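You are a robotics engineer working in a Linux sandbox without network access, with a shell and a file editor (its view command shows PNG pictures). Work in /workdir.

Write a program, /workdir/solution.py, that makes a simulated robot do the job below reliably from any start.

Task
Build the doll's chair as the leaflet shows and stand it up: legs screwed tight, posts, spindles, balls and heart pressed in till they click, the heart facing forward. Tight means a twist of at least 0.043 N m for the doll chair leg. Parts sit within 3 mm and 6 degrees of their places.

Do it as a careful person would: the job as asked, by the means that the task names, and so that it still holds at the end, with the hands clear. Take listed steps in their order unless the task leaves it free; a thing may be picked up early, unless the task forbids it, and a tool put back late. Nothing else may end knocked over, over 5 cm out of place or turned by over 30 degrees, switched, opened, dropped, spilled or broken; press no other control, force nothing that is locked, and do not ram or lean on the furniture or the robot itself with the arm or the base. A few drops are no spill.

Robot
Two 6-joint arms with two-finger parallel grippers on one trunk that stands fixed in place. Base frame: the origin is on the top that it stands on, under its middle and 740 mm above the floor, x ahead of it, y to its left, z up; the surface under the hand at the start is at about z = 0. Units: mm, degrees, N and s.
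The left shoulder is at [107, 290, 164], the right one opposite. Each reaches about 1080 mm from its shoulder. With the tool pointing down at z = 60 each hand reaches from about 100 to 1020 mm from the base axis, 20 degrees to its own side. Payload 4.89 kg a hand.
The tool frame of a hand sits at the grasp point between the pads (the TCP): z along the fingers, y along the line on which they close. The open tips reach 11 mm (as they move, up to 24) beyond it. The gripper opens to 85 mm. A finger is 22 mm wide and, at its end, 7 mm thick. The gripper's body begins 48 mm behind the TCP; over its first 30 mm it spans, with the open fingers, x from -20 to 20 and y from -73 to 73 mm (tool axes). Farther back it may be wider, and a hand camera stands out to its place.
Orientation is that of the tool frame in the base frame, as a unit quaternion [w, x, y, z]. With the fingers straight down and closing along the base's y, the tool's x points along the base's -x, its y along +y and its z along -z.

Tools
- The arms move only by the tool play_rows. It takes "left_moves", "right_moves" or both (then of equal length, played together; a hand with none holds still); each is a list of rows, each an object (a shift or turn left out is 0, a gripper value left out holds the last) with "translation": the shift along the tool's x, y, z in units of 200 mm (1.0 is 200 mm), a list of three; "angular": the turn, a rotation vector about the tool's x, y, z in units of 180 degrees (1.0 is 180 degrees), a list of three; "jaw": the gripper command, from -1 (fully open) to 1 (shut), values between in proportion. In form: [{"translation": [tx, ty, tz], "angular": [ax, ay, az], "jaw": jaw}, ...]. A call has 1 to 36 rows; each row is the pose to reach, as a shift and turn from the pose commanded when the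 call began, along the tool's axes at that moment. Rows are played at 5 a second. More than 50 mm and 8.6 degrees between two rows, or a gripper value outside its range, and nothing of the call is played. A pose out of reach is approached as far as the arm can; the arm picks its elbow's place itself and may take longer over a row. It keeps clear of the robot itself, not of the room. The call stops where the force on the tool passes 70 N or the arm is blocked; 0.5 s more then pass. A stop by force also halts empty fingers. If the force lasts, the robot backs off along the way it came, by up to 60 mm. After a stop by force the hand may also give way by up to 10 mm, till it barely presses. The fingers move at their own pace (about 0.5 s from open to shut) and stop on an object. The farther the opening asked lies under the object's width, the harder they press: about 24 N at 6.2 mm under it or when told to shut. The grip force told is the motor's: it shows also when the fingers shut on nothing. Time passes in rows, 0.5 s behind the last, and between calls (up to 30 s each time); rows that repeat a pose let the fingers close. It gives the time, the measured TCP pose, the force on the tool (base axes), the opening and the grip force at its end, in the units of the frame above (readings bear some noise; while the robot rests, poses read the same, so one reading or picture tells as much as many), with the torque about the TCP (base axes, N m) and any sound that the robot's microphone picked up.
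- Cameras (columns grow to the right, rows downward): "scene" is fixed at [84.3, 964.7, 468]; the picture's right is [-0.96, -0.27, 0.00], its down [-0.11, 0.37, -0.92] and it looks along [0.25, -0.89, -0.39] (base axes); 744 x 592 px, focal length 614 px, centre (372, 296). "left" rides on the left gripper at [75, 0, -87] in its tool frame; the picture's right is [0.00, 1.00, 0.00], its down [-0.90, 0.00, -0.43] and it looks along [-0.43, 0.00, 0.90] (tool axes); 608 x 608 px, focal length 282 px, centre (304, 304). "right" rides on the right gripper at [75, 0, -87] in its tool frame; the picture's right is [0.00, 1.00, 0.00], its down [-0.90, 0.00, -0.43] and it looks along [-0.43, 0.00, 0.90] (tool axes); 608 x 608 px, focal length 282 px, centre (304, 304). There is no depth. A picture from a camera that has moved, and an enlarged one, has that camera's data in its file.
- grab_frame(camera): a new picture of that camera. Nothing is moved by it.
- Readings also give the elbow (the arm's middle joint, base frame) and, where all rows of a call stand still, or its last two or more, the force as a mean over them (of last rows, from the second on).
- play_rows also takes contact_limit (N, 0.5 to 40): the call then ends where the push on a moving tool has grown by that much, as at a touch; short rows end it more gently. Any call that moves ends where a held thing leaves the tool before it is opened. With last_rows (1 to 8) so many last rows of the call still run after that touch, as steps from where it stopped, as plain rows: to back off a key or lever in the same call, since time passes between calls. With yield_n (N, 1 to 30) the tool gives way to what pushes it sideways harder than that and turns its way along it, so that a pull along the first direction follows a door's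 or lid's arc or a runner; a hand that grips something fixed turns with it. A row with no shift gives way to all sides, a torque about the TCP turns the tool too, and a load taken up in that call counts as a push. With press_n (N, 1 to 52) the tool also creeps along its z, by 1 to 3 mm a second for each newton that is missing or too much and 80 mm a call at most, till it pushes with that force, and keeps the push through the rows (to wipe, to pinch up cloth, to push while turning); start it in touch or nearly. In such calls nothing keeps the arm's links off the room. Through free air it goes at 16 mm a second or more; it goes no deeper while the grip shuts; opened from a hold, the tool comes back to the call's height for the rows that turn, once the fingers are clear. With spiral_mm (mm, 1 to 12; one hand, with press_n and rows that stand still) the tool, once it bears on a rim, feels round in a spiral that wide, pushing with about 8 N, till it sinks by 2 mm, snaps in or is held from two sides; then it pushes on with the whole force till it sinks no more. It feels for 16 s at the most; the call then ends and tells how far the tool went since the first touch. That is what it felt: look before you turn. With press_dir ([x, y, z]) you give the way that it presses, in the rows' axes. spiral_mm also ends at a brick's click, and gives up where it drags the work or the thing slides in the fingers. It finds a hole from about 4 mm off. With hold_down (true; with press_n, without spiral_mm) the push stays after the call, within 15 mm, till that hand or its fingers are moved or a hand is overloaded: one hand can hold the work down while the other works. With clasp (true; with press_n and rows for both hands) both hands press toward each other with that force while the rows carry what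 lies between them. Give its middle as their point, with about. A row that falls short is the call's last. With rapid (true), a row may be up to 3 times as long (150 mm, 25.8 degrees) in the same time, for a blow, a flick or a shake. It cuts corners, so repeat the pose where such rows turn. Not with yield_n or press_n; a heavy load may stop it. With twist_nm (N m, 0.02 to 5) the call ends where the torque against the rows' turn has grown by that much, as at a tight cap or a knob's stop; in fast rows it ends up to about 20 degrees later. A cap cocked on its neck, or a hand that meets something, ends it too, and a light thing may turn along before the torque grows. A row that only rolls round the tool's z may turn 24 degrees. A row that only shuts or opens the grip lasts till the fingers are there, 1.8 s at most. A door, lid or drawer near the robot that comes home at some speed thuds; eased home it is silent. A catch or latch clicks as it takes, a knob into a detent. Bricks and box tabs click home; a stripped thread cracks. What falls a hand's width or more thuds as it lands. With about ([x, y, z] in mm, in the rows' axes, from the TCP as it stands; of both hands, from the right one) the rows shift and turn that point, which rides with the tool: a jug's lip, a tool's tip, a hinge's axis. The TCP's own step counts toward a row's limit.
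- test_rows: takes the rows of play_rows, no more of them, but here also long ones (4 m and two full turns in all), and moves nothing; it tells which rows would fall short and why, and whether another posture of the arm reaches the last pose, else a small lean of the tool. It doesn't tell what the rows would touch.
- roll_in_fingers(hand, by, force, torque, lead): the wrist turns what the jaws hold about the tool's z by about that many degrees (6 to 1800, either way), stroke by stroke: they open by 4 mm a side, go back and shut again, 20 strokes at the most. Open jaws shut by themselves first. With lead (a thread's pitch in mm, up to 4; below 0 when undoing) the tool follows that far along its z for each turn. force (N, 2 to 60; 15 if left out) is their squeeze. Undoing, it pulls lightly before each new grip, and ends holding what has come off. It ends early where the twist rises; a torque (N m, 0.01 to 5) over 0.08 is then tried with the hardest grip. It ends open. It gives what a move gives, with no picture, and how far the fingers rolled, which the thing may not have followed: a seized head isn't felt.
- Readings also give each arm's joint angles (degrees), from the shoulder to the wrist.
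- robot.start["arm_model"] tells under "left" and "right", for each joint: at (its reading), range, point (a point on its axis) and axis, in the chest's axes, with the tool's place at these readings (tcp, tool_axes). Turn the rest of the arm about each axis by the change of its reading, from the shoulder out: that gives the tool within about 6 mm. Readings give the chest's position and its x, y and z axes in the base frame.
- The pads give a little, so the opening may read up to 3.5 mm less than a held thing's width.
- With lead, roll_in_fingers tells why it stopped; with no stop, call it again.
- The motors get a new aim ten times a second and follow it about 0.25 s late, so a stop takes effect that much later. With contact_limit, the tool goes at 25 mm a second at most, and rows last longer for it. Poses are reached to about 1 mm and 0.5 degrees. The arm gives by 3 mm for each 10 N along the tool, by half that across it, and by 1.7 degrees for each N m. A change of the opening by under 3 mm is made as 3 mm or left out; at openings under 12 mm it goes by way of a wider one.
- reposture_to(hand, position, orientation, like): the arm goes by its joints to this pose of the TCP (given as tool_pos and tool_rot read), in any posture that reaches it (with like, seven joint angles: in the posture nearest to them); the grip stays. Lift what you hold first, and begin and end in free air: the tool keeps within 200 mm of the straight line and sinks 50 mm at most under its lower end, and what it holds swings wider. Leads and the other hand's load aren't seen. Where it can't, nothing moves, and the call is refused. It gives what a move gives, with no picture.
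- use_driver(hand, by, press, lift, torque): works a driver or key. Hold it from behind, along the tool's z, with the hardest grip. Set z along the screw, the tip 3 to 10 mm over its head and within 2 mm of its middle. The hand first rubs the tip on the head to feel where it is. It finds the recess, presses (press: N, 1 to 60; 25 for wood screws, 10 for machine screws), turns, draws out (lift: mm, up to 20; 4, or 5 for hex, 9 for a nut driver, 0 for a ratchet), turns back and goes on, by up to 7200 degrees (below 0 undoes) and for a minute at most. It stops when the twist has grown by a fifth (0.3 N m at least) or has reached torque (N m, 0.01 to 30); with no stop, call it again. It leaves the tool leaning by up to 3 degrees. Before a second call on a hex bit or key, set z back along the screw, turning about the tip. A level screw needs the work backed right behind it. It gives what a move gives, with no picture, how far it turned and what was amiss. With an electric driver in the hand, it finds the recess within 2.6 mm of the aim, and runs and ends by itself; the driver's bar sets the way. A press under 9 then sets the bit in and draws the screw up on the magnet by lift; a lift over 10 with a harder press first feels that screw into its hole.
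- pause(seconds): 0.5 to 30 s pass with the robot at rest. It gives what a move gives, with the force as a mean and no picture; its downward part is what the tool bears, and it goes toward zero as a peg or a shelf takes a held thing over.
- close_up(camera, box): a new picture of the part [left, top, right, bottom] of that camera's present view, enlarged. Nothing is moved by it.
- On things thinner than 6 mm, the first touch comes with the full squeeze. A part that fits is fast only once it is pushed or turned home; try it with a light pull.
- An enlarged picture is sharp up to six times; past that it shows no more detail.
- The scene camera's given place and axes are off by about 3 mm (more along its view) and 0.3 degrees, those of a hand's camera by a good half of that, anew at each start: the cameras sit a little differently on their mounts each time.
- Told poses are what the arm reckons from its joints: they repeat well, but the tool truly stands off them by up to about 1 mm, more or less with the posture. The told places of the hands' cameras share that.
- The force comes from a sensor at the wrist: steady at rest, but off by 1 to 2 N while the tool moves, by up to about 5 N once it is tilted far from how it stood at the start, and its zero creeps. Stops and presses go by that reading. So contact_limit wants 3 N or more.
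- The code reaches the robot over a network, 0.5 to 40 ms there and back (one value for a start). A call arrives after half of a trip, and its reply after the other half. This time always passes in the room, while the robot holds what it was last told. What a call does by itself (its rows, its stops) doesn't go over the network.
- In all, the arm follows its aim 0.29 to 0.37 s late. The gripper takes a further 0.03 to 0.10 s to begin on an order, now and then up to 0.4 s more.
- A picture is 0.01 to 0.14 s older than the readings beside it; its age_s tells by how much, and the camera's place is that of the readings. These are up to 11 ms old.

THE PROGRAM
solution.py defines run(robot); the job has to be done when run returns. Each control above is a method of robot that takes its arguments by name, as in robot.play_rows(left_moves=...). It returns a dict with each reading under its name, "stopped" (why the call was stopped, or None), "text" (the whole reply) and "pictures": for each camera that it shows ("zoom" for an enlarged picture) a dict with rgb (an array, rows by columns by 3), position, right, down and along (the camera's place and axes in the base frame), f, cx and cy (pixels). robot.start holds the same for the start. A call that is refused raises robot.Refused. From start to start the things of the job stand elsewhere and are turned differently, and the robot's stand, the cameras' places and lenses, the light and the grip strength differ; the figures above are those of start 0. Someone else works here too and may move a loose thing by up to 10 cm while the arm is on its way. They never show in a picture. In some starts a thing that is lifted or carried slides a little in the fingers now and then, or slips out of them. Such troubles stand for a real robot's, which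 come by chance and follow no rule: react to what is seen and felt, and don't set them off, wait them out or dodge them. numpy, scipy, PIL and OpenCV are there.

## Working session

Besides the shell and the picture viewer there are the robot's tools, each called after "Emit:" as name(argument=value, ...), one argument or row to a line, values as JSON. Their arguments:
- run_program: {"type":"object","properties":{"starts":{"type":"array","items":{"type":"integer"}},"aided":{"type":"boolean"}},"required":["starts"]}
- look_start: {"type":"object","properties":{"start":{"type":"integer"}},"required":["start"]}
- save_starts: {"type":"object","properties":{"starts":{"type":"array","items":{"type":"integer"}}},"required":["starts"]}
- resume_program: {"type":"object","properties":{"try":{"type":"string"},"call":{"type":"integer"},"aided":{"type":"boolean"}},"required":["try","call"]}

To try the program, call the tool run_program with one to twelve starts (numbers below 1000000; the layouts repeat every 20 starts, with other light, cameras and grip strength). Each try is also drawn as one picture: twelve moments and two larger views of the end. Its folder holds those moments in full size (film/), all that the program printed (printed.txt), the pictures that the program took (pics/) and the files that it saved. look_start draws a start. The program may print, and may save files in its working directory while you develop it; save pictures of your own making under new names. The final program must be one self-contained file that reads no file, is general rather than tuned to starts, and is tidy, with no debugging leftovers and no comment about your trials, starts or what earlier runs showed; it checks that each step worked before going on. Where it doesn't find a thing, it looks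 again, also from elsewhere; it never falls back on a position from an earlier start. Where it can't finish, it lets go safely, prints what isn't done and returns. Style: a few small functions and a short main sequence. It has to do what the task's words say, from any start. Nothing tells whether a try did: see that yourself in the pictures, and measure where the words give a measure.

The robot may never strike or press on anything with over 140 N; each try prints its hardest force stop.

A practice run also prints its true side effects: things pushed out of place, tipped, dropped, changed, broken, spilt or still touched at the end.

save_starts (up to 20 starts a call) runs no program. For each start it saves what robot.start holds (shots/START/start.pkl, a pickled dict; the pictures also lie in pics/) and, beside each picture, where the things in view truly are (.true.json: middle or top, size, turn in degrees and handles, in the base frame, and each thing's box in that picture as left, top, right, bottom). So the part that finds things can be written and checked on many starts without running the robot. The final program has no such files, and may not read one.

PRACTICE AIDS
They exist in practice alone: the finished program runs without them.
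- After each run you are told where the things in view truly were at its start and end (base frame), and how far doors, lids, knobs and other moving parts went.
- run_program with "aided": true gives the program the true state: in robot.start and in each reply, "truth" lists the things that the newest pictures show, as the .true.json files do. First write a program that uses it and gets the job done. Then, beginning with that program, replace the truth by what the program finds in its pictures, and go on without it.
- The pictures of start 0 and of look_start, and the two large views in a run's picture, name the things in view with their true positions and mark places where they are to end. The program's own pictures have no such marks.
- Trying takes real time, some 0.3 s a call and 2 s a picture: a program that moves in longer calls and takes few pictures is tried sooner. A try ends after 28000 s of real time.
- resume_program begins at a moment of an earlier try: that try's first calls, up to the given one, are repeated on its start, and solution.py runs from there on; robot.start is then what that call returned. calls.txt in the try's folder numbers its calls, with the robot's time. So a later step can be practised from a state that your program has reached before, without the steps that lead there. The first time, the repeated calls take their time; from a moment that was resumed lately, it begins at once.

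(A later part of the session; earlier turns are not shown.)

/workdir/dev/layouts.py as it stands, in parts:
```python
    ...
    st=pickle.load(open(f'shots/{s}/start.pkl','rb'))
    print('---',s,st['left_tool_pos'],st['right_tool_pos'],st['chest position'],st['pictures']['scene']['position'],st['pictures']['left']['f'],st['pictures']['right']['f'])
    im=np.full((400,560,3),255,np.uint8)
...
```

View /workdir/dev/layouts.png

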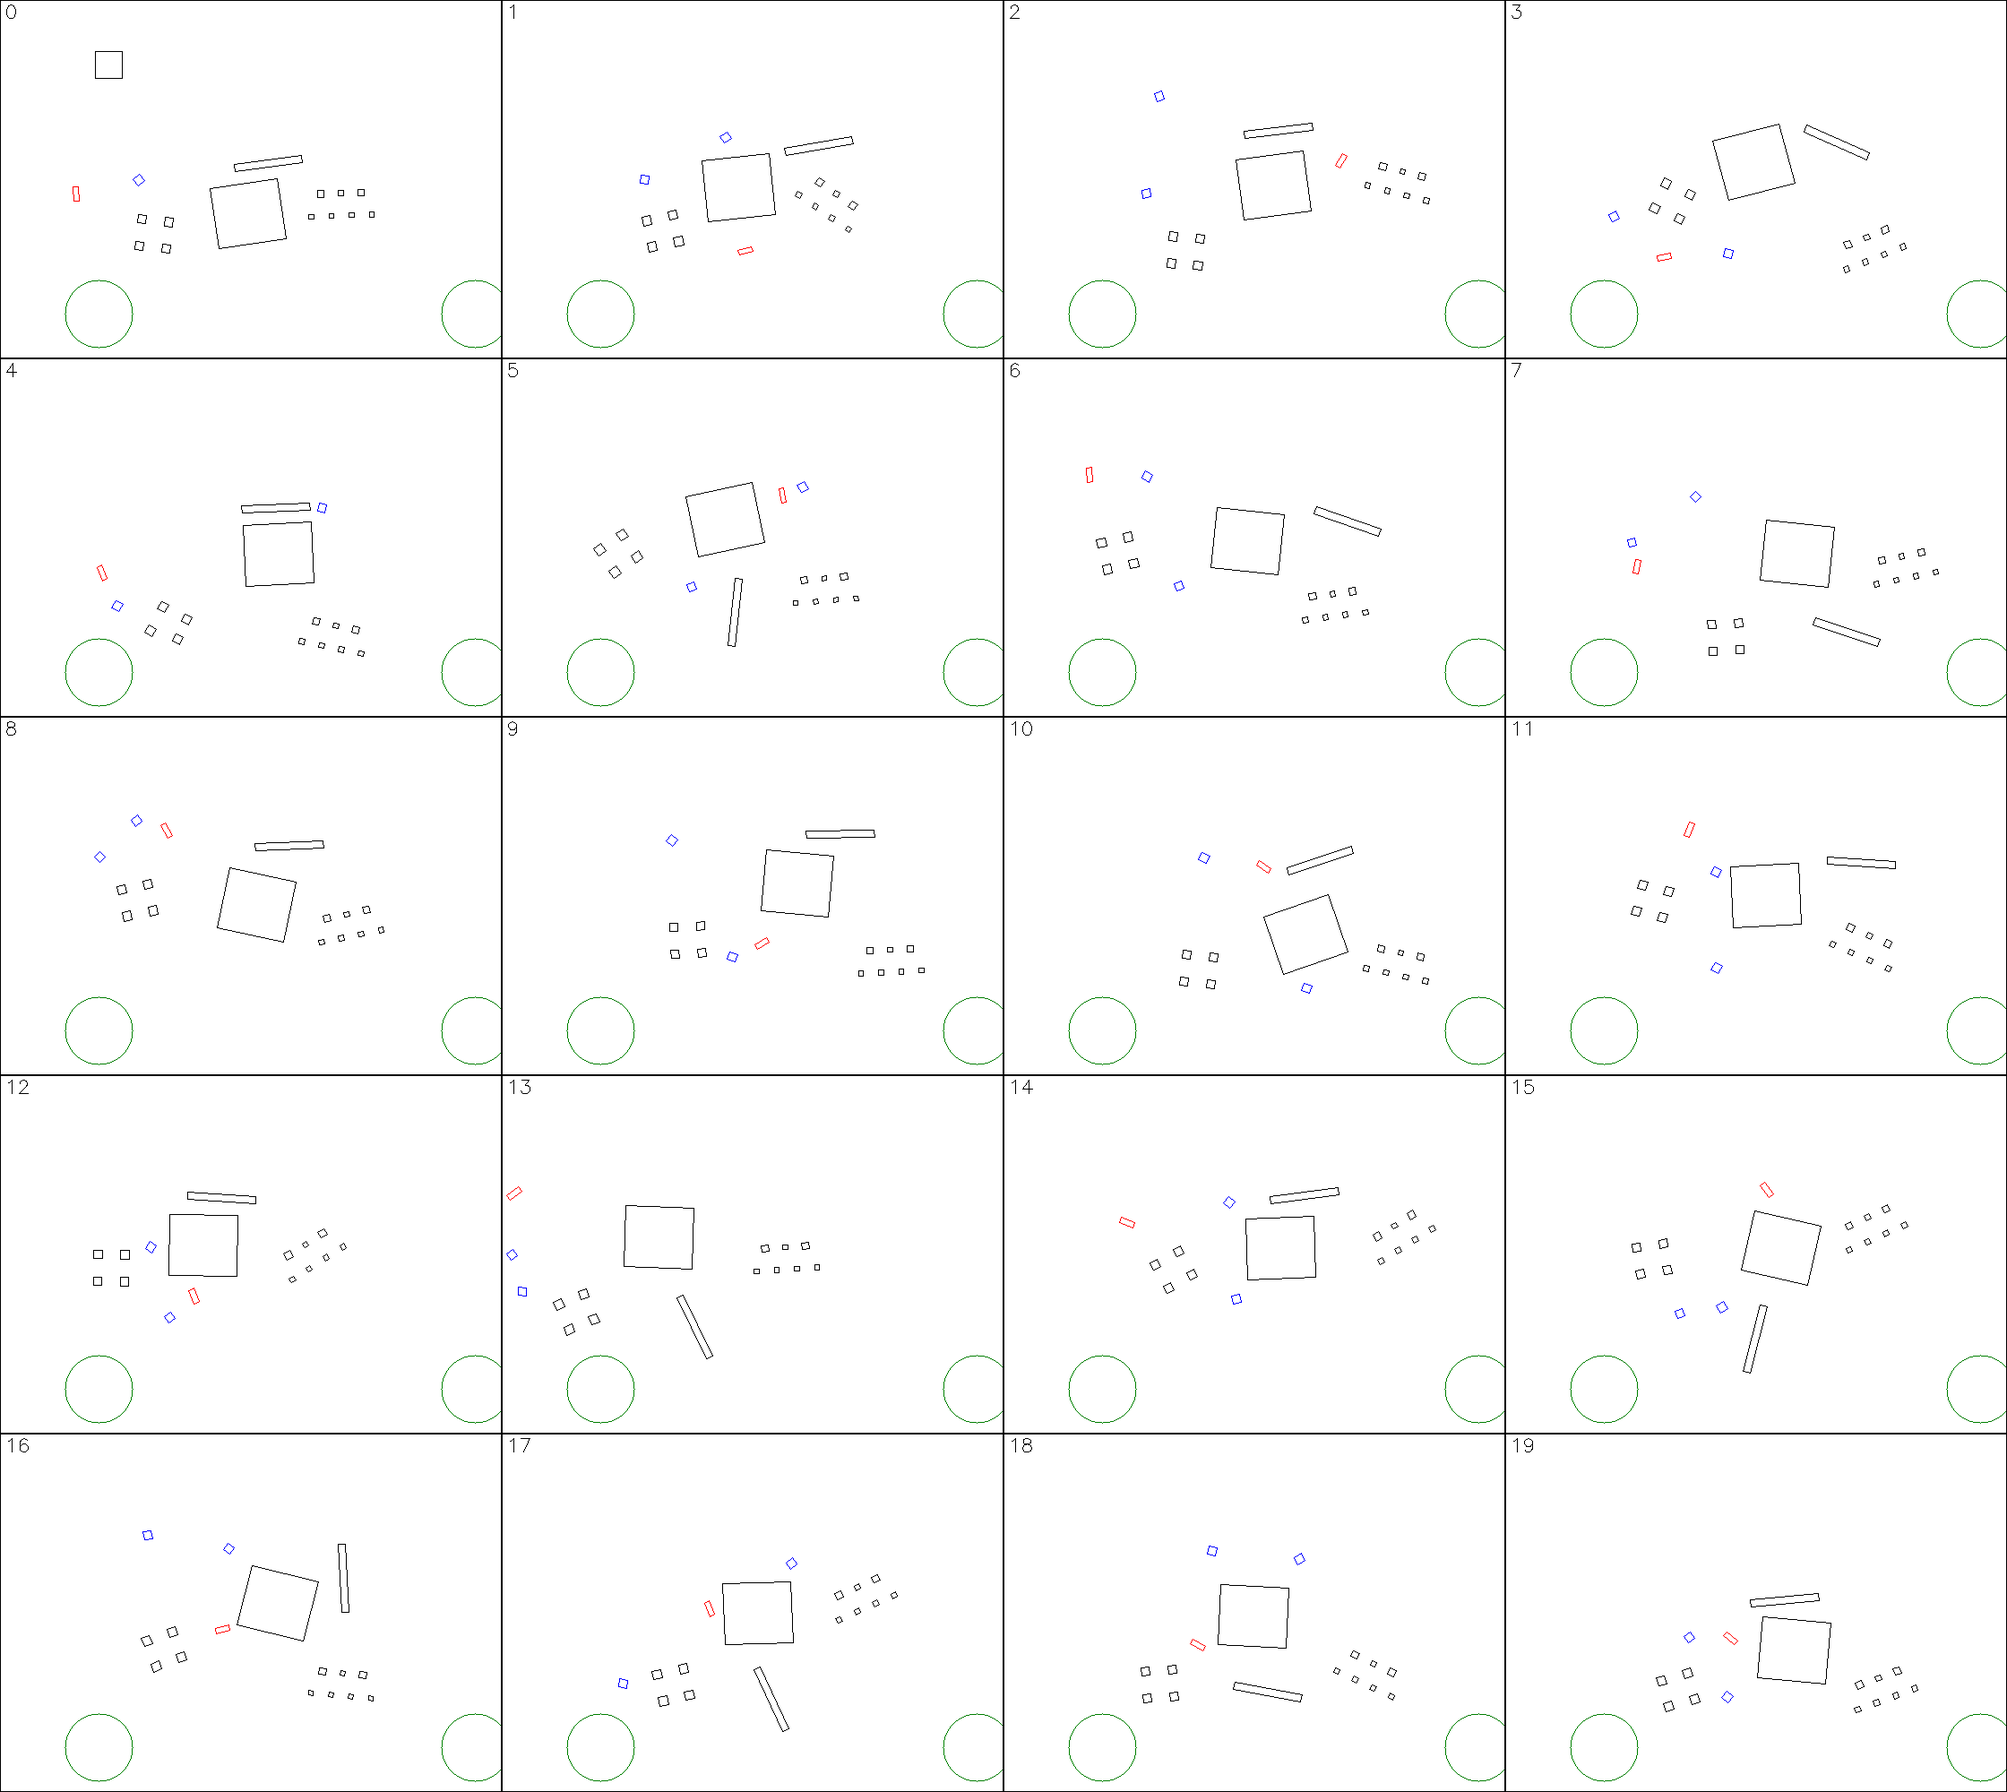

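```bash
cd /workdir; cat > dev/mont.py <<'E'
import sys,cv2,numpy as np
out=sys.argv[1];n=int(sys.argv[2]);w=int(sys.argv[3]);fs=sys.argv[4:]
ims=[cv2.imread(f) for f in fs]
h=max(int(i.shape[0]*w/i.shape[1]) for i in ims)
def fit(i):
    i=cv2.resize(i,(w,int(i.shape[0]*w/i.shape[1])),interpolation=cv2.INTER_AREA if w<i.shape[1] else cv2.INTER_CUBIC)
    o=np.zeros((h,w,3),np.uint8);o[:i.shape[0]]=i;return o
ims=[fit(i) for i in ims]
while len(ims)%n: ims.append(np.zeros_like(ims[0]))
cv2.imwrite(out,np.vstack([np.hstack(ims[i:i+n]) for i in range(0,len(ims),n)]))
E
python3 dev/mont.py dev/m.jpg 3 640 $(for i in 2 3 4 5 7 9 12 13 19; do echo shots/$i/pics/000_scene.png; done)
```

```text
(no output)
```

View /workdir/dev/m.jpg

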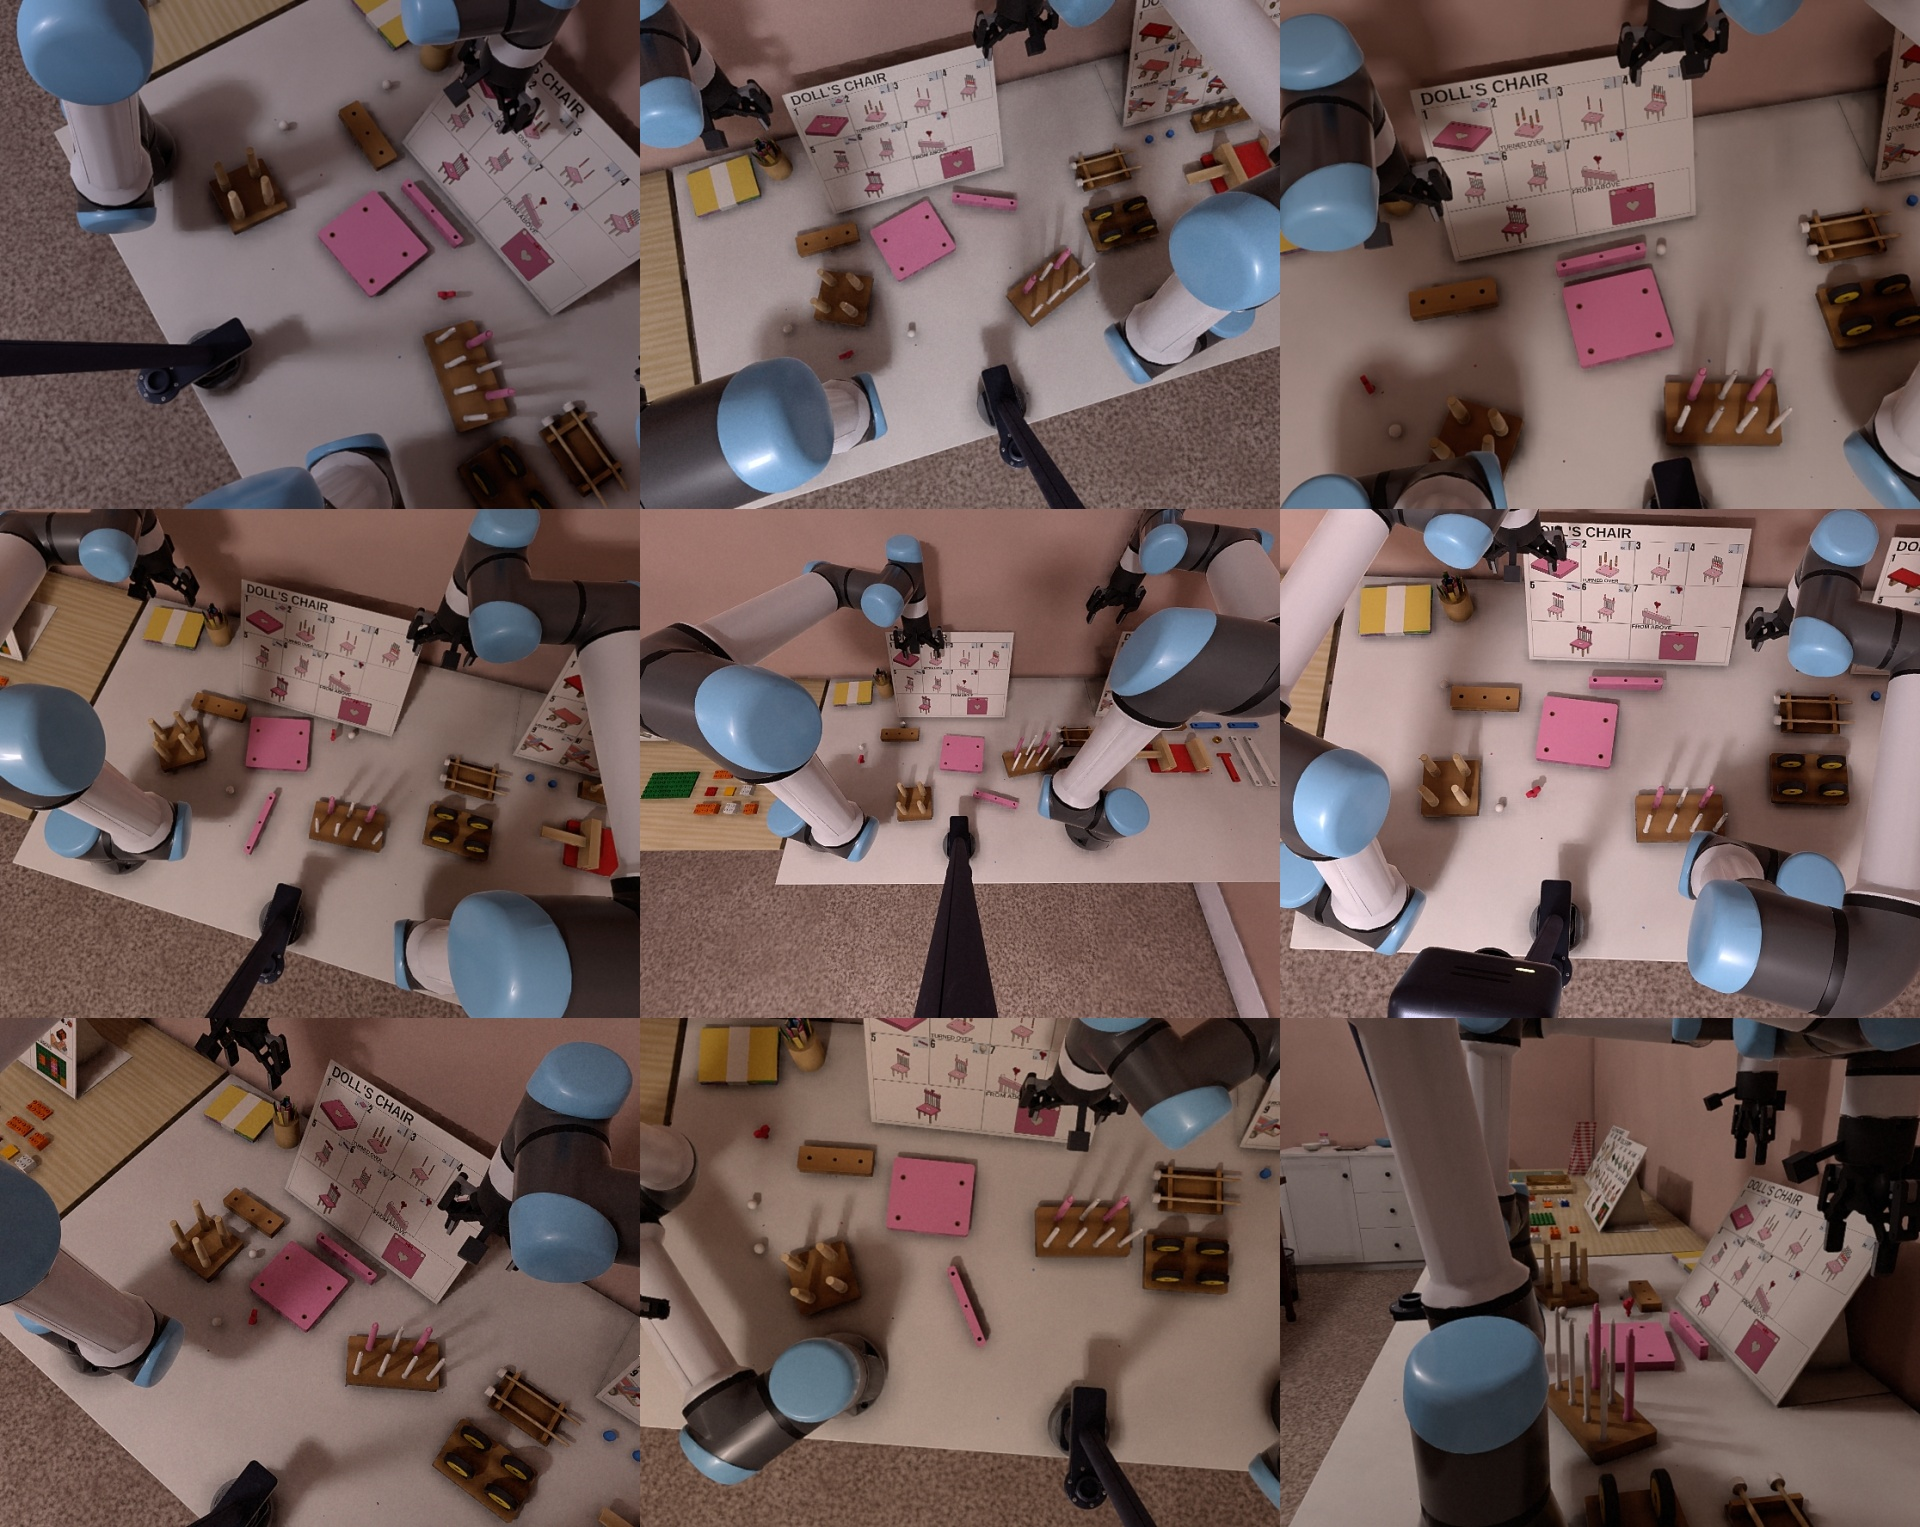

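```bash
cd /workdir; cat > dev/lib0.py <<'E'
import numpy as np, cv2, pickle, time
from scipy.spatial.transform import Rotation as Rot
DOWN=np.diag([-1.,1,-1])
def Rz(a): return Rot.from_euler('z',a,degrees=True).as_matrix()
def Ry(a): return Rot.from_euler('y',a,degrees=True).as_matrix()
def Rx(a): return Rot.from_euler('x',a,degrees=True).as_matrix()
def q2R(q): return Rot.from_quat([q[1],q[2],q[3],q[0]]).as_matrix()
def R2q(R):
    q=Rot.from_matrix(R).as_quat(); return [float(q[3]),float(q[0]),float(q[1]),float(q[2])]
class B:
    def __init__(s,robot):
        s.r=robot; s.last=robot.start; s.n=0
    def pose(s,h): return np.array(s.last[h+'_tool_pos']),q2R(s.last[h+'_tool_rot'])
    def call(s,name,**k):
        t=time.time()
        r=getattr(s.r,name)(**k)
        if 'left_tool_pos' in r: s.last=r
        s.dt=time.time()-t
        return r
    def move(s,h,p,R=None,w=None,step=45,ang=8,hold=0,**k):
        while True:
            p0,R0=s.pose(h)
            if R is None: R=R0
            d=R0.T@(np.array(p,float)-p0); rv=Rot.from_matrix(R0.T@R).as_rotvec(degrees=True)
            n=max(1,int(np.ceil(max(np.linalg.norm(d)/step,np.linalg.norm(rv)/ang))))
            rows=[dict(translation=list(map(float,d*i/n/200)),angular=list(map(float,rv*i/n/180))) for i in range(1,n+1)]
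            rows+=[dict(rows[-1]) for _ in range(hold)]
            if w is not None:
                for r in rows: r['jaw']=float(1-2*w/85)
            r=s.call('play_rows',**{h+'_moves':rows[:36]},**k)
            if n<=36 or r['stopped']: return r
    def grip(s,h,w): return s.call('play_rows',**{h+'_moves':[dict(jaw=float(1-2*w/85))]})
    def save(s,name,pic):
        cv2.imwrite(name+'.png',pic['rgb'][:,:,::-1]); pickle.dump({k:v for k,v in pic.items() if k!='rgb'},open(name+'.pkl','wb'))
    def shot(s,cam,name):
        r=s.call('grab_frame',camera=cam); s.save(name,r['pictures'][cam]); return r['pictures'][cam]
    def zoom(s,cam,pic,P,half,name):
        u,v=proj(pic,P); H,W=pic['rgb'].shape[:2]
        u=min(max(u,half),W-half); v=min(max(v,half),H-half)
        r=s.call('close_up',camera=cam,box=[int(u-half),int(v-half),int(u-half)+2*half,int(v-half)+2*half]); s.save(name,r['pictures']['zoom']); return r
def proj(pic,P):
    d=np.array(P,float)-pic['position']; z=d@pic['along']
    return pic['cx']+pic['f']*(d@pic['right'])/z,pic['cy']+pic['f']*(d@pic['down'])/z
def brief(r,h):
    return ' '.join(f"{k.replace(h+'_','')}={r[k]}" for k in r if (k.startswith(h) and 'elbow' not in k) or not (k.startswith(('left','right','chest')) or k in('text','pictures','truth')))
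E
cat dev/lib0.py > solution.py; cat >> solution.py <<'E'
def run(robot):
    b=B(robot)
    print(dir(robot))
    print(robot.start['truth'])
    r=b.move('left',[450,450,400],DOWN); print(r['text'],r.keys(),r['pictures'].keys(),b.dt)
    pic=b.shot('scene','s0'); print(b.dt)
    r=b.call('close_up',camera='scene',box=[280,10,560,190]); print(r['text'],r.keys(),b.dt,{k:(v if k!='rgb' else v.shape) for k,v in r['pictures']['zoom'].items()})
    b.save('leaf',r['pictures']['zoom'])
    i=0
    for y in (30,80,120):
        for x in (280,345,410,475):
            r=b.call('close_up',camera='scene',box=[x,y,x+80,y+64]); b.save(f'leaf{i:02d}',r['pictures']['zoom']); i+=1
    # side views of the small parts
    r=b.move('left',[330,120,130],Rz(190)@Ry(-10)@DOWN if False else Rz(-150)@DOWN); print(r['text'])
    pic=b.shot('left','l0')
    b.zoom('left',pic,[224,125,13],40,'ball')
    b.zoom('left',pic,[254,59,19],40,'heart')
    r=b.move('left',[330,230,220],Rz(-150)@DOWN); print(r['text'])
    pic=b.shot('left','l1')
    b.zoom('left',pic,[260,225,65],100,'legs')
    r=b.move('right',[380,-230,230],Rz(170)@DOWN); print(r['text'])
    pic=b.shot('right','r1')
    b.zoom('right',pic,[220,-230,90],120,'rods')
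E
```

```text
(no output)
```

Emit:
run_program(
  starts=[9],
  aided=true,
)

```text
start 9: the program ran to its end; ended at 15 s after 25 calls; force stops 0; side effects: none; picture: runs/003_start9/film.png
truly, at the start (base frame, mm): doll chair seat middle [388.0, -20.0, 9.0], turned 85.0 degrees; chair top rail middle [498.0, -116.0, 14.0], turned -89.0 degrees; doll chair leg middle [230.0, 253.0, 65.0], turned -87.0 degrees; doll chair leg middle [233.0, 193.0, 65.0], turned -87.0 degrees; doll chair leg middle [290.0, 256.0, 65.0], turned -87.0 degrees; doll chair leg middle [293.0, 196.0, 65.0], turned -87.0 degrees; chair back post middle [238.0, -182.0, 81.0], turned 93.0 degrees; chair back post middle [242.0, -272.0, 81.0], turned 93.0 degrees; chair spindle middle [240.0, -227.0, 79.0], turned 93.0 degrees; chair spindle middle [187.0, -162.0, 79.0], turned 93.0 degrees; chair spindle middle [189.0, -207.0, 79.0], turned 93.0 degrees; chair spindle middle [191.0, -252.0, 79.0], turned 93.0 degrees; chair spindle middle [194.0, -297.0, 79.0], turned 93.0 degrees; chair ball finial middle [224.0, 125.0, 13.0], turned 161.0 degrees; chair ball finial middle [484.0, 260.0, 13.0], turned 137.0 degrees; wooden heart middle [254.0, 59.0, 19.0], turned -56.0 degrees
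truly, at the end (base frame, mm): doll chair seat middle [388.0, -20.0, 9.0], turned 85.0 degrees; chair top rail middle [498.0, -116.0, 14.0], turned -89.0 degrees; doll chair leg middle [230.0, 253.0, 65.0], turned -87.0 degrees; doll chair leg middle [233.0, 193.0, 65.0], turned -87.0 degrees; doll chair leg middle [290.0, 256.0, 65.0], turned -87.0 degrees; doll chair leg middle [293.0, 196.0, 65.0], turned -87.0 degrees; chair back post middle [238.0, -182.0, 81.0], turned 93.0 degrees; chair back post middle [242.0, -272.0, 81.0], turned 93.0 degrees; chair spindle middle [240.0, -227.0, 79.0], turned 93.0 degrees; chair spindle middle [187.0, -162.0, 79.0], turned 93.0 degrees; chair spindle middle [189.0, -207.0, 79.0], turned 93.0 degrees; chair spindle middle [191.0, -252.0, 79.0], turned 93.0 degrees; chair spindle middle [194.0, -297.0, 79.0], turned 93.0 degrees; chair ball finial middle [224.0, 125.0, 13.0], turned 161.0 degrees; chair ball finial middle [484.0, 260.0, 13.0], turned 137.0 degrees; wooden heart middle [254.0, 59.0, 19.0], turned -56.0 degrees
right': array([ 0.0285, -0.9996,  0.    ]), 'down': array([-0.9527, -0.0272, -0.3025]), 'along': array([ 0.3024,  0.0086, -0.9531]), 'f': 2160.9, 'cx': 244.5, 'cy': 786.5, 'age_s': 0.124, 'rgb': (592, 744, 3)}
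clock: 8.0
left_tool_pos: [329.9, 122.1, 129.5]
left_tool_rot: [-0.002, 0.966, 0.259, -0.002]
left_ft_force: [0.2, 0.4, 0.4]
left_torque: [-0.06, 0.03, 0.0]
left_grip_width: 85.3
left_grasp_force: 0.0
left_joint angles: [28.4, -6.4, 0.0, 129.6, 122.7, 90.0, -121.6]
left_elbow: [15.2, 435.9, 586.0]
right_tool_pos: [427.0, -363.9, 342.2]
right_tool_rot: [0.0, 0.001, 1.0, 0.0]
right_ft_force: [-0.1, -0.3, -0.1]
right_torque: [0.03, -0.01, -0.01]
right_grip_width: 85.3
right_grasp_force: 0.0
right_joint angles: [-12.5, -20.0, 0.0, 106.9, 87.0, 90.0, -12.3]
right_elbow: [-80.0, -381.9, 563.0]
left joints allow a turn about the tool's z of: [50.0, -290.0]
chest position: [-0.1, -0.1, 164.0]
chest axes: [[1.0, 0.0, 0.0], [0.0, 1.0, 0.0], [0.0, 0.0, 1.0]]
clock: 9.6
left_tool_pos: [329.1, 229.8, 219.1]
left_tool_rot: [0.001, 0.966, 0.259, 0.002]
left_ft_force: [0.1, -0.2, -0.3]
left_torque: [0.04, 0.01, 0.01]
left_grip_width: 85.3
left_grasp_force: 0.0
left_joint angles: [11.2, -25.4, 0.0, 128.2, 103.1, 90.0, -138.8]
left_elbow: [-119.9, 448.9, 548.1]
right_tool_pos: [427.0, -363.9, 342.2]
right_tool_rot: [0.0, 0.001, 1.0, 0.0]
right_ft_force: [-0.1, -0.2, 0.1]
right_torque: [0.03, -0.01, 0.0]
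right_grip_width: 85.3
right_grasp_force: 0.0
right_joint angles: [-12.5, -20.0, 0.0, 106.9, 86.9, 90.0, -12.4]
right_elbow: [-80.0, -381.9, 563.0]
left joints allow a turn about the tool's z of: [30.0, -310.0]
chest position: [-0.1, -0.1, 164.0]
chest axes: [[1.0, 0.0001, 0.0], [-0.0001, 1.0, 0.0], [0.0, 0.0, 1.0]]
clock: 14.8
left_tool_pos: [329.2, 229.9, 219.0]
left_tool_rot: [0.0, 0.966, 0.26, 0.002]
left_ft_force: [0.2, -0.3, -0.3]
left_torque: [0.04, 0.01, 0.0]
left_grip_width: 85.3
left_grasp_force: 0.1
left_joint angles: [11.3, -25.3, 0.0, 128.1, 103.0, 90.1, -138.6]
left_elbow: [-119.0, 449.0, 548.1]
right_tool_pos: [379.9, -230.0, 230.0]
right_tool_rot: [-0.001, 0.996, -0.087, -0.002]
right_ft_force: [-0.1, -0.7, 0.4]
right_torque: [0.09, -0.01, -0.01]
right_grip_width: 85.3
right_grasp_force: 0.0
right_joint angles: [9.5, -18.2, 0.0, 122.3, 103.9, 89.8, -160.5]
right_elbow: [-72.1, -435.1, 568.2]
right joints allow a turn about the tool's z of: [330.0, -10.0]
chest position: [-0.1, -0.1, 164.0]
chest axes: [[1.0, 0.0, 0.0], [0.0, 1.0, 0.0], [0.0, 0.0, 1.0]]
```

```bash
cd /workdir/runs/003_start9; ls . pics film; head -c 5000 printed.txt | grep -v "^left_\|^right_\|^chest" | cut -c1-900; cat calls.txt | cut -c1-200 | head -30
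```

```text
.:
ball.pkl
ball.png
calls.txt
film
film.png
heart.pkl
heart.png
l0.pkl
l0.png
l1.pkl
l1.png
leaf.pkl
leaf.png
leaf00.pkl
leaf00.png
leaf01.pkl
leaf01.png
leaf02.pkl
leaf02.png
leaf03.pkl
leaf03.png
leaf04.pkl
leaf04.png
leaf05.pkl
leaf05.png
leaf06.pkl
leaf06.png
leaf07.pkl
leaf07.png
leaf08.pkl
leaf08.png
leaf09.pkl
leaf09.png
leaf10.pkl
leaf10.png
leaf11.pkl
leaf11.png
legs.pkl
legs.png
pics
printed.txt
r1.pkl
r1.png
rods.pkl
rods.png
s0.pkl
s0.png
solution.py

film:
00_0s.png
01_0s.png
02_3s.png
03_3s.png
04_3s.png
05_8s.png
06_8s.png
07_15s.png
08_15s.png
09_15s.png
10_15s.png
11_15s.png

pics:
000_left.json
000_left.png
000_right.json
000_right.png
000_scene.json
000_scene.png
002_scene.json
002_scene.png
003_zoom.json
003_zoom.png
004_zoom.json
004_zoom.png
005_zoom.json
005_zoom.png
006_zoom.json
006_zoom.png
007_zoom.json
007_zoom.png
008_zoom.json
008_zoom.png
009_zoom.json
009_zoom.png
010_zoom.json
010_zoom.png
011_zoom.json
011_zoom.png
012_zoom.json
012_zoom.png
013_zoom.json
013_zoom.png
014_zoom.json
014_zoom.png
015_zoom.json
015_zoom.png
018_left.json
018_left.png
019_zoom.json
019_zoom.png
020_zoom.json
020_zoom.png
022_left.json
022_left.png
023_zoom.json
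023_zoom.png
026_right.json
026_right.png
027_zoom.json
027_zoom.png
['Refused', '__class__', '__delattr__', '__dict__', '__dir__', '__doc__', '__eq__', '__firstlineno__', '__format__', '__ge__', '__getattr__', '__getattribute__', '__getstate__', '__gt__', '__hash__', '__init__', '__init_subclass__', '__le__', '__lt__', '__module__', '__ne__', '__new__', '__reduce__', '__reduce_ex__', '__repr__', '__setattr__', '__sizeof__', '__static_attributes__', '__str__', '__subclasshook__', '__weakref__', '_answer', '_n', 'start']
[{'name': 'doll chair seat', 'centre': [388.0, -20.0, 9.0], 'size': [152.0, 136.0, 18.0], 'yaw': 85.0, 'tilt': 180, 'foot_top_z': [0.0, 18.0]}, {'name': 'chair top rail', 'centre': [498.0, -116.0, 14.0], 'size': [152.0, 16.0, 28.0], 'yaw': -89.0, 'tilt': 0, 'foot_top_z': [0.0, 28.0]}, {'name': 'doll chair leg', 'centre': [230.0, 253.0, 65.0], 'size': [19.0, 19.0, 110.0], 'yaw': -87.0, 'tilt': 180, 'foot_top_z': [10.0, 120.0]}, {'name': 'doll chair leg', 'centre': [233.0, 193.0, 65.0], 'size': [19.0, 19.0, 110.0], 'yaw': -87.0, 'tilt': 180, 'foot_top_z': [10.0, 120.0]}, {'name': 'doll chair leg', 'centre': [290.0, 256.0, 65.0], 'size': [19.0, 19.0, 110.0], 'yaw': -87.0, 'tilt': 180, 'foot_top_z': [10.0, 120.0]}, {'name': 'doll chair leg', 'centre': [293.0, 196.0, 65.0], 'size': [19.0, 19.0, 110.0], 'yaw': -87.0, 'tilt': 180, 'foot_top_z': [10.0, 120.0]}, {'name': 'chair back post', 'centr
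clock: 2.6
left joints allow a turn about the tool's z of: [150.0, -200.0]
1.0352070331573486
2.66 times; it has an f, cx and cy of its own dict_keys(['stopped', 'text', '2.66 times; it has an f, cx and cy of its own', 'truth', 'pictures']) 0.7296841144561768 {'position': array([-101.2,  -82.4, 1353. ]), 'right': array([ 0.0285, -0.9996,  0.    ]), 'down': array([-0.9527, -0.0272, -0.3025]), 'along': array([ 0.3024,  0.0086, -0.9531]), 'f': 2160.9, 'cx': 244.5, 'cy': 786.5, 'age_s': 0.124, 'rgb': (592, 744, 3)}
clock: 8.0
1 2.6 s play_rows
2 2.6 s grab_frame
3 2.6 s close_up
4 2.7 s close_up
5 2.8 s close_up
6 2.9 s close_up
7 2.9 s close_up
8 3.0 s close_up
9 3.1 s close_up
10 3.1 s close_up
11 3.2 s close_up
12 3.2 s close_up
13 3.3 s close_up
14 3.4 s close_up
15 3.4 s close_up
16 8.0 s play_rows
17 8.0 s grab_frame
18 8.0 s close_up
19 8.1 s close_up
20 9.6 s play_rows
21 9.6 s grab_frame
22 9.7 s close_up
23 14.8 s play_rows
24 14.8 s grab_frame
25 14.9 s close_up
```

```bash
cd /workdir/runs/003_start9; python3 ../../dev/mont.py ../../dev/m.jpg 4 480 leaf??.png;  python3 ../../dev/mont.py ../../dev/m2.jpg 3 608 l0.png ball.png heart.png legs.png r1.png rods.png
```

```text
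(no output)
```

View /workdir/dev/m.jpg

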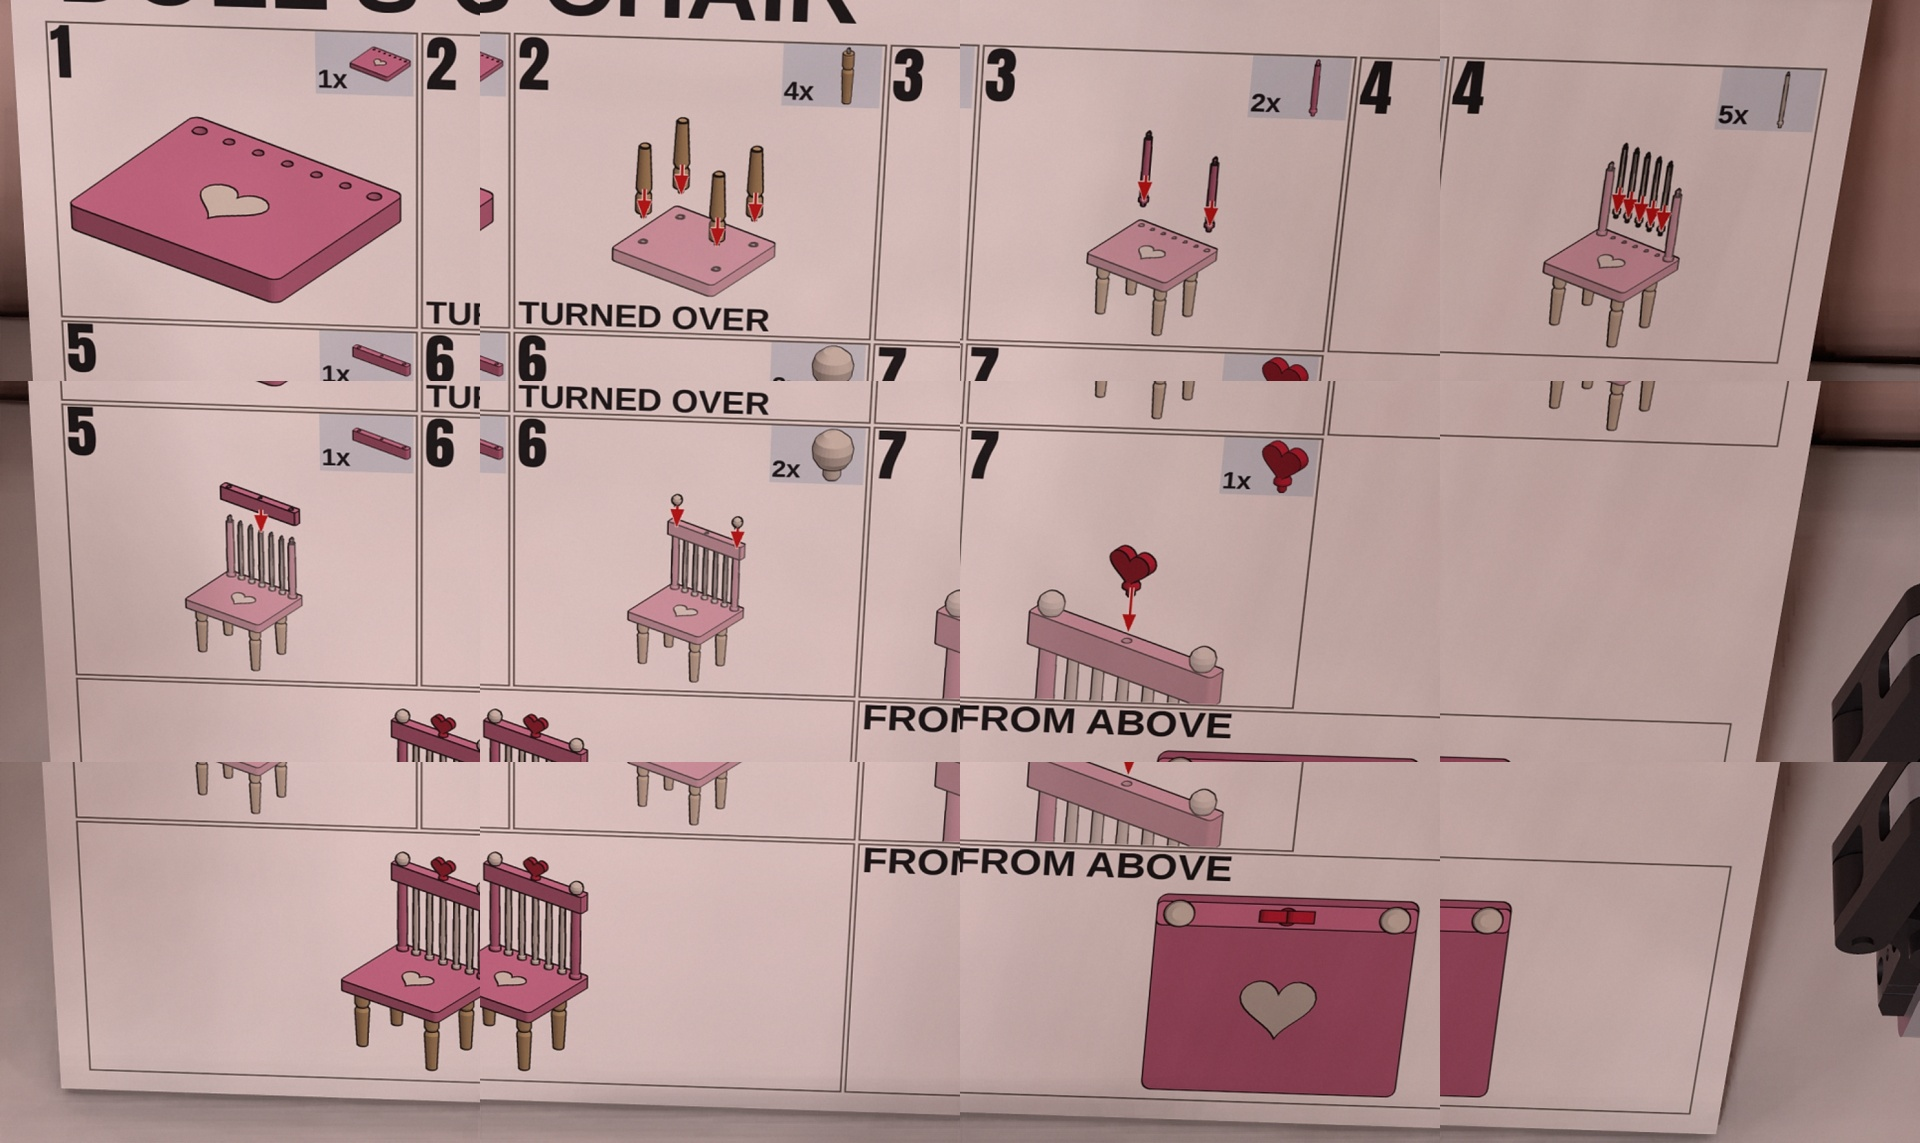

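View /workdir/dev/m2.jpg

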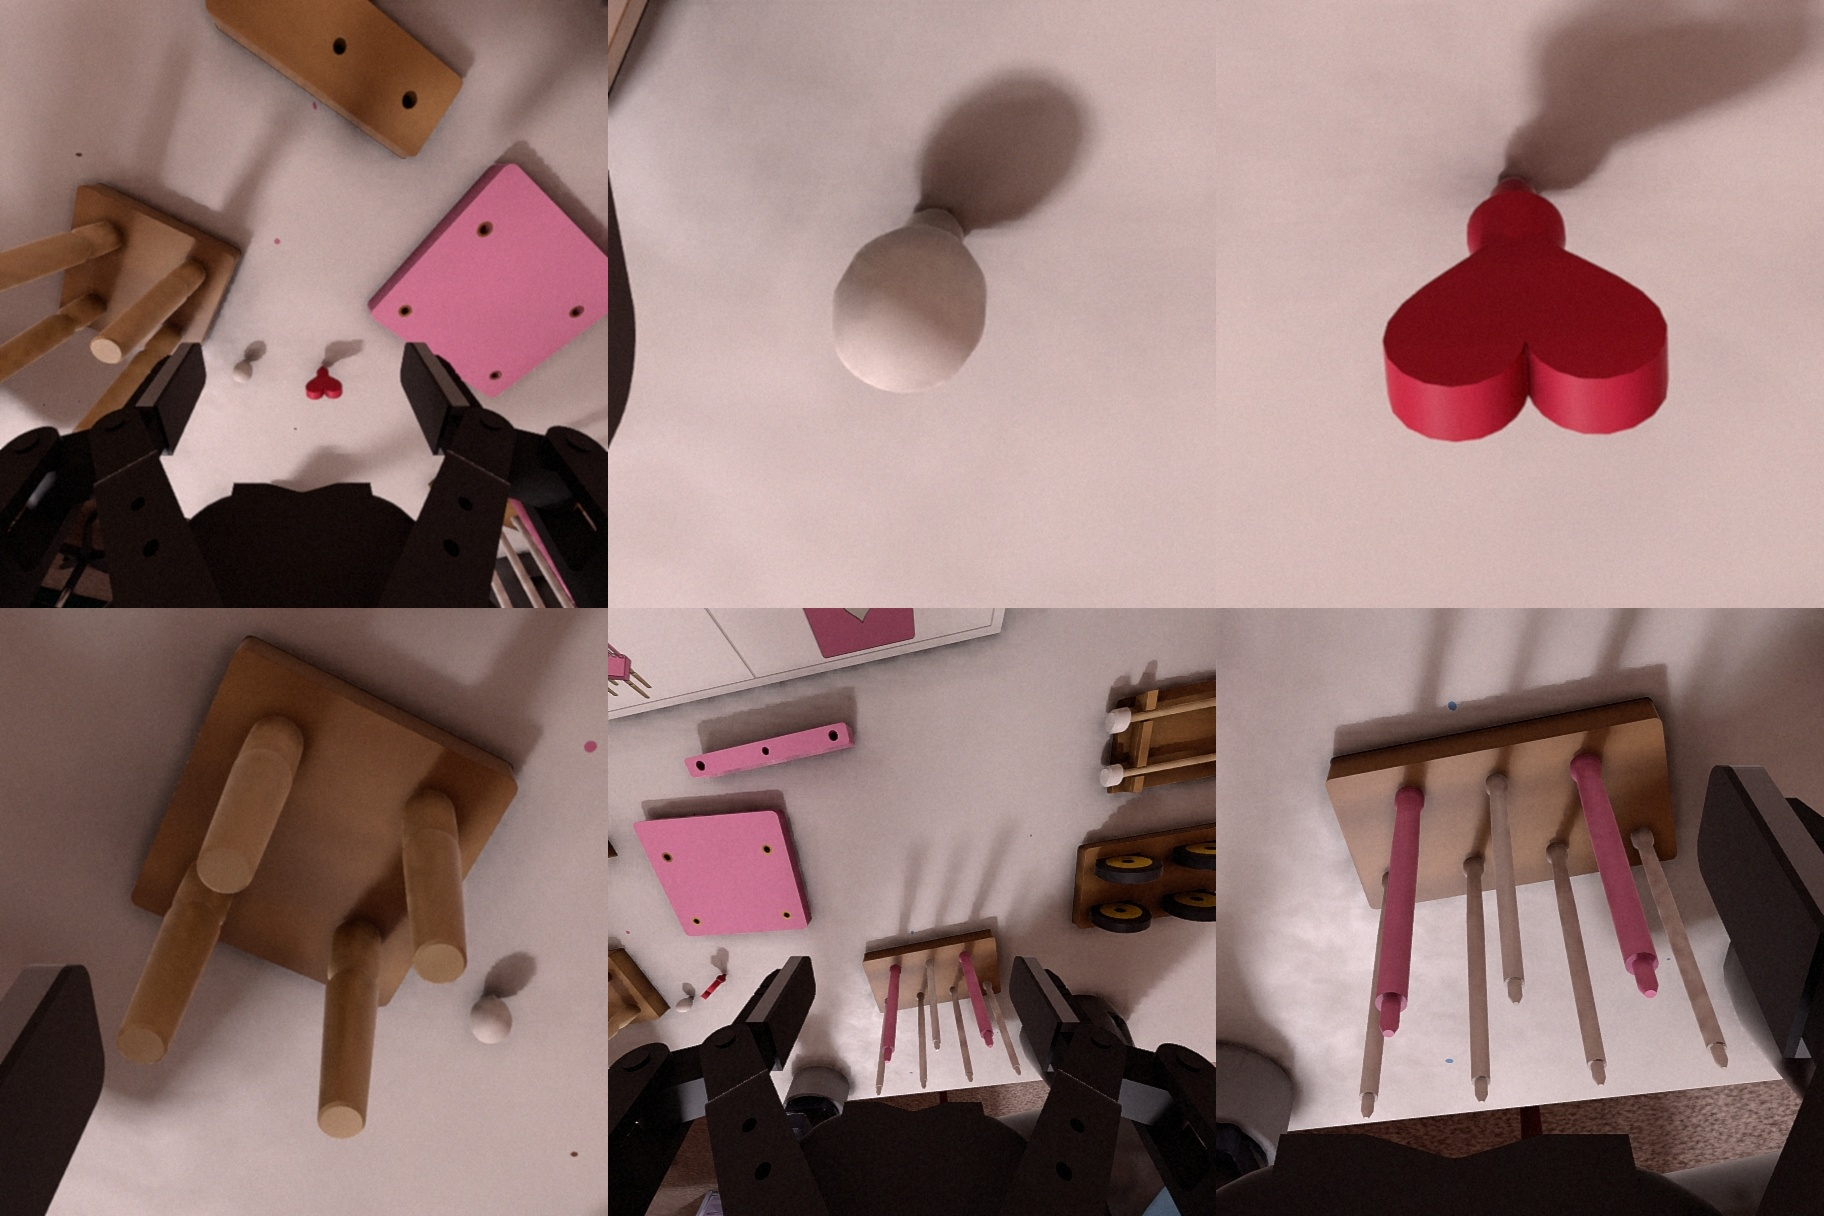

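```bash
cd /workdir; cat > dev/u.py <<'E'
import pickle,cv2,numpy as np,json
def load(f):
    import os
    if os.path.exists(f+'.pkl'): p=pickle.load(open(f+'.pkl','rb'))
    else: p={k:(np.array(v) if isinstance(v,list) else v) for k,v in json.load(open(f+'.json')).items()}
    p['rgb']=cv2.imread(f+'.png')[:,:,::-1].copy(); return p
def ray(p,u,v): return p['along']+p['right']*(u-p['cx'])/p['f']+p['down']*(v-p['cy'])/p['f']
def hit(p,u,v,z):
    d=ray(p,u,v); return p['position']+d*(z-p['position'][2])/d[2]
def proj(p,P):
    d=np.array(P,float)-p['position']; z=d@p['along']
    return np.stack([p['cx']+p['f']*(d@p['right'])/z,p['cy']+p['f']*(d@p['down'])/z],-1)
def plane(p,o,a,b,ra,rb,res):
    A=np.arange(ra[0],ra[1],res);Bb=np.arange(rb[0],rb[1],res)
    P=np.array(o,float)+A[None,:,None]*np.array(a,float)+Bb[:,None,None]*np.array(b,float)
    uv=(proj(p,P)-0.5).astype(np.float32)
    return cv2.remap(p['rgb'],uv[...,0],uv[...,1],cv2.INTER_LINEAR)
def grid(im,ra,rb,res,step=10,sg=1):
    im=im.copy()
    for a in range(int(np.ceil(ra[0]/step))*step,int(ra[1]),step):
        x=int((a-ra[0])/res); cv2.line(im,(x,0),(x,8),(0,255,0)); cv2.putText(im,str(a),(x,20),0,0.35,(0,255,0))
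        for b in range(int(np.ceil(rb[0]/step))*step,int(rb[1]),step): cv2.circle(im,(x,int((b-rb[0])/res)),1,(0,255,255),-1)
    for b in range(int(np.ceil(rb[0]/step))*step,int(rb[1]),step):
        y=int((b-rb[0])/res); cv2.line(im,(0,y),(8,y),(0,255,0)); cv2.putText(im,str(sg*b),(10,y+4),0,0.35,(0,255,0))
    return im
E
cd dev; python3 -c "
from u import *
p=load('../runs/003_start9/r1')
H=[hit(p,u-608,v-608,18) for u,v in((667,857),(767,849),(696,921),(786,915))]
a=np.radians(85);M=np.array([[np.cos(a),np.sin(a)],[-np.sin(a),np.cos(a)]])
for h in H: print(M@(h[:2]-[388,-20]))
for u,v in((700,765),(766,750),(833,735)): print(hit(p,u-608,v-608,28))
p=load('../runs/003_start9/l0')
for u,v in((485,229),(405,311),(576,311),(495,375)): print(M@(hit(p,u,v,18)[:2]-[388,-20]))
"
```

```text
[ 55.16838834 -29.96242202]
[-55.1029112  -28.96219863]
[56.63121333 48.01993828]
[-53.20194681  49.52605304]
[496.60666936 -53.01769707  28.        ]
[ 497.31422294 -116.98929985   28.        ]
[ 497.84012432 -179.22867399   28.        ]
[ 56.46842783 -31.54093614]
[57.00780346 46.30159936]
[-52.06723359 -30.57543227]
[-51.90901574  46.98266739]
```

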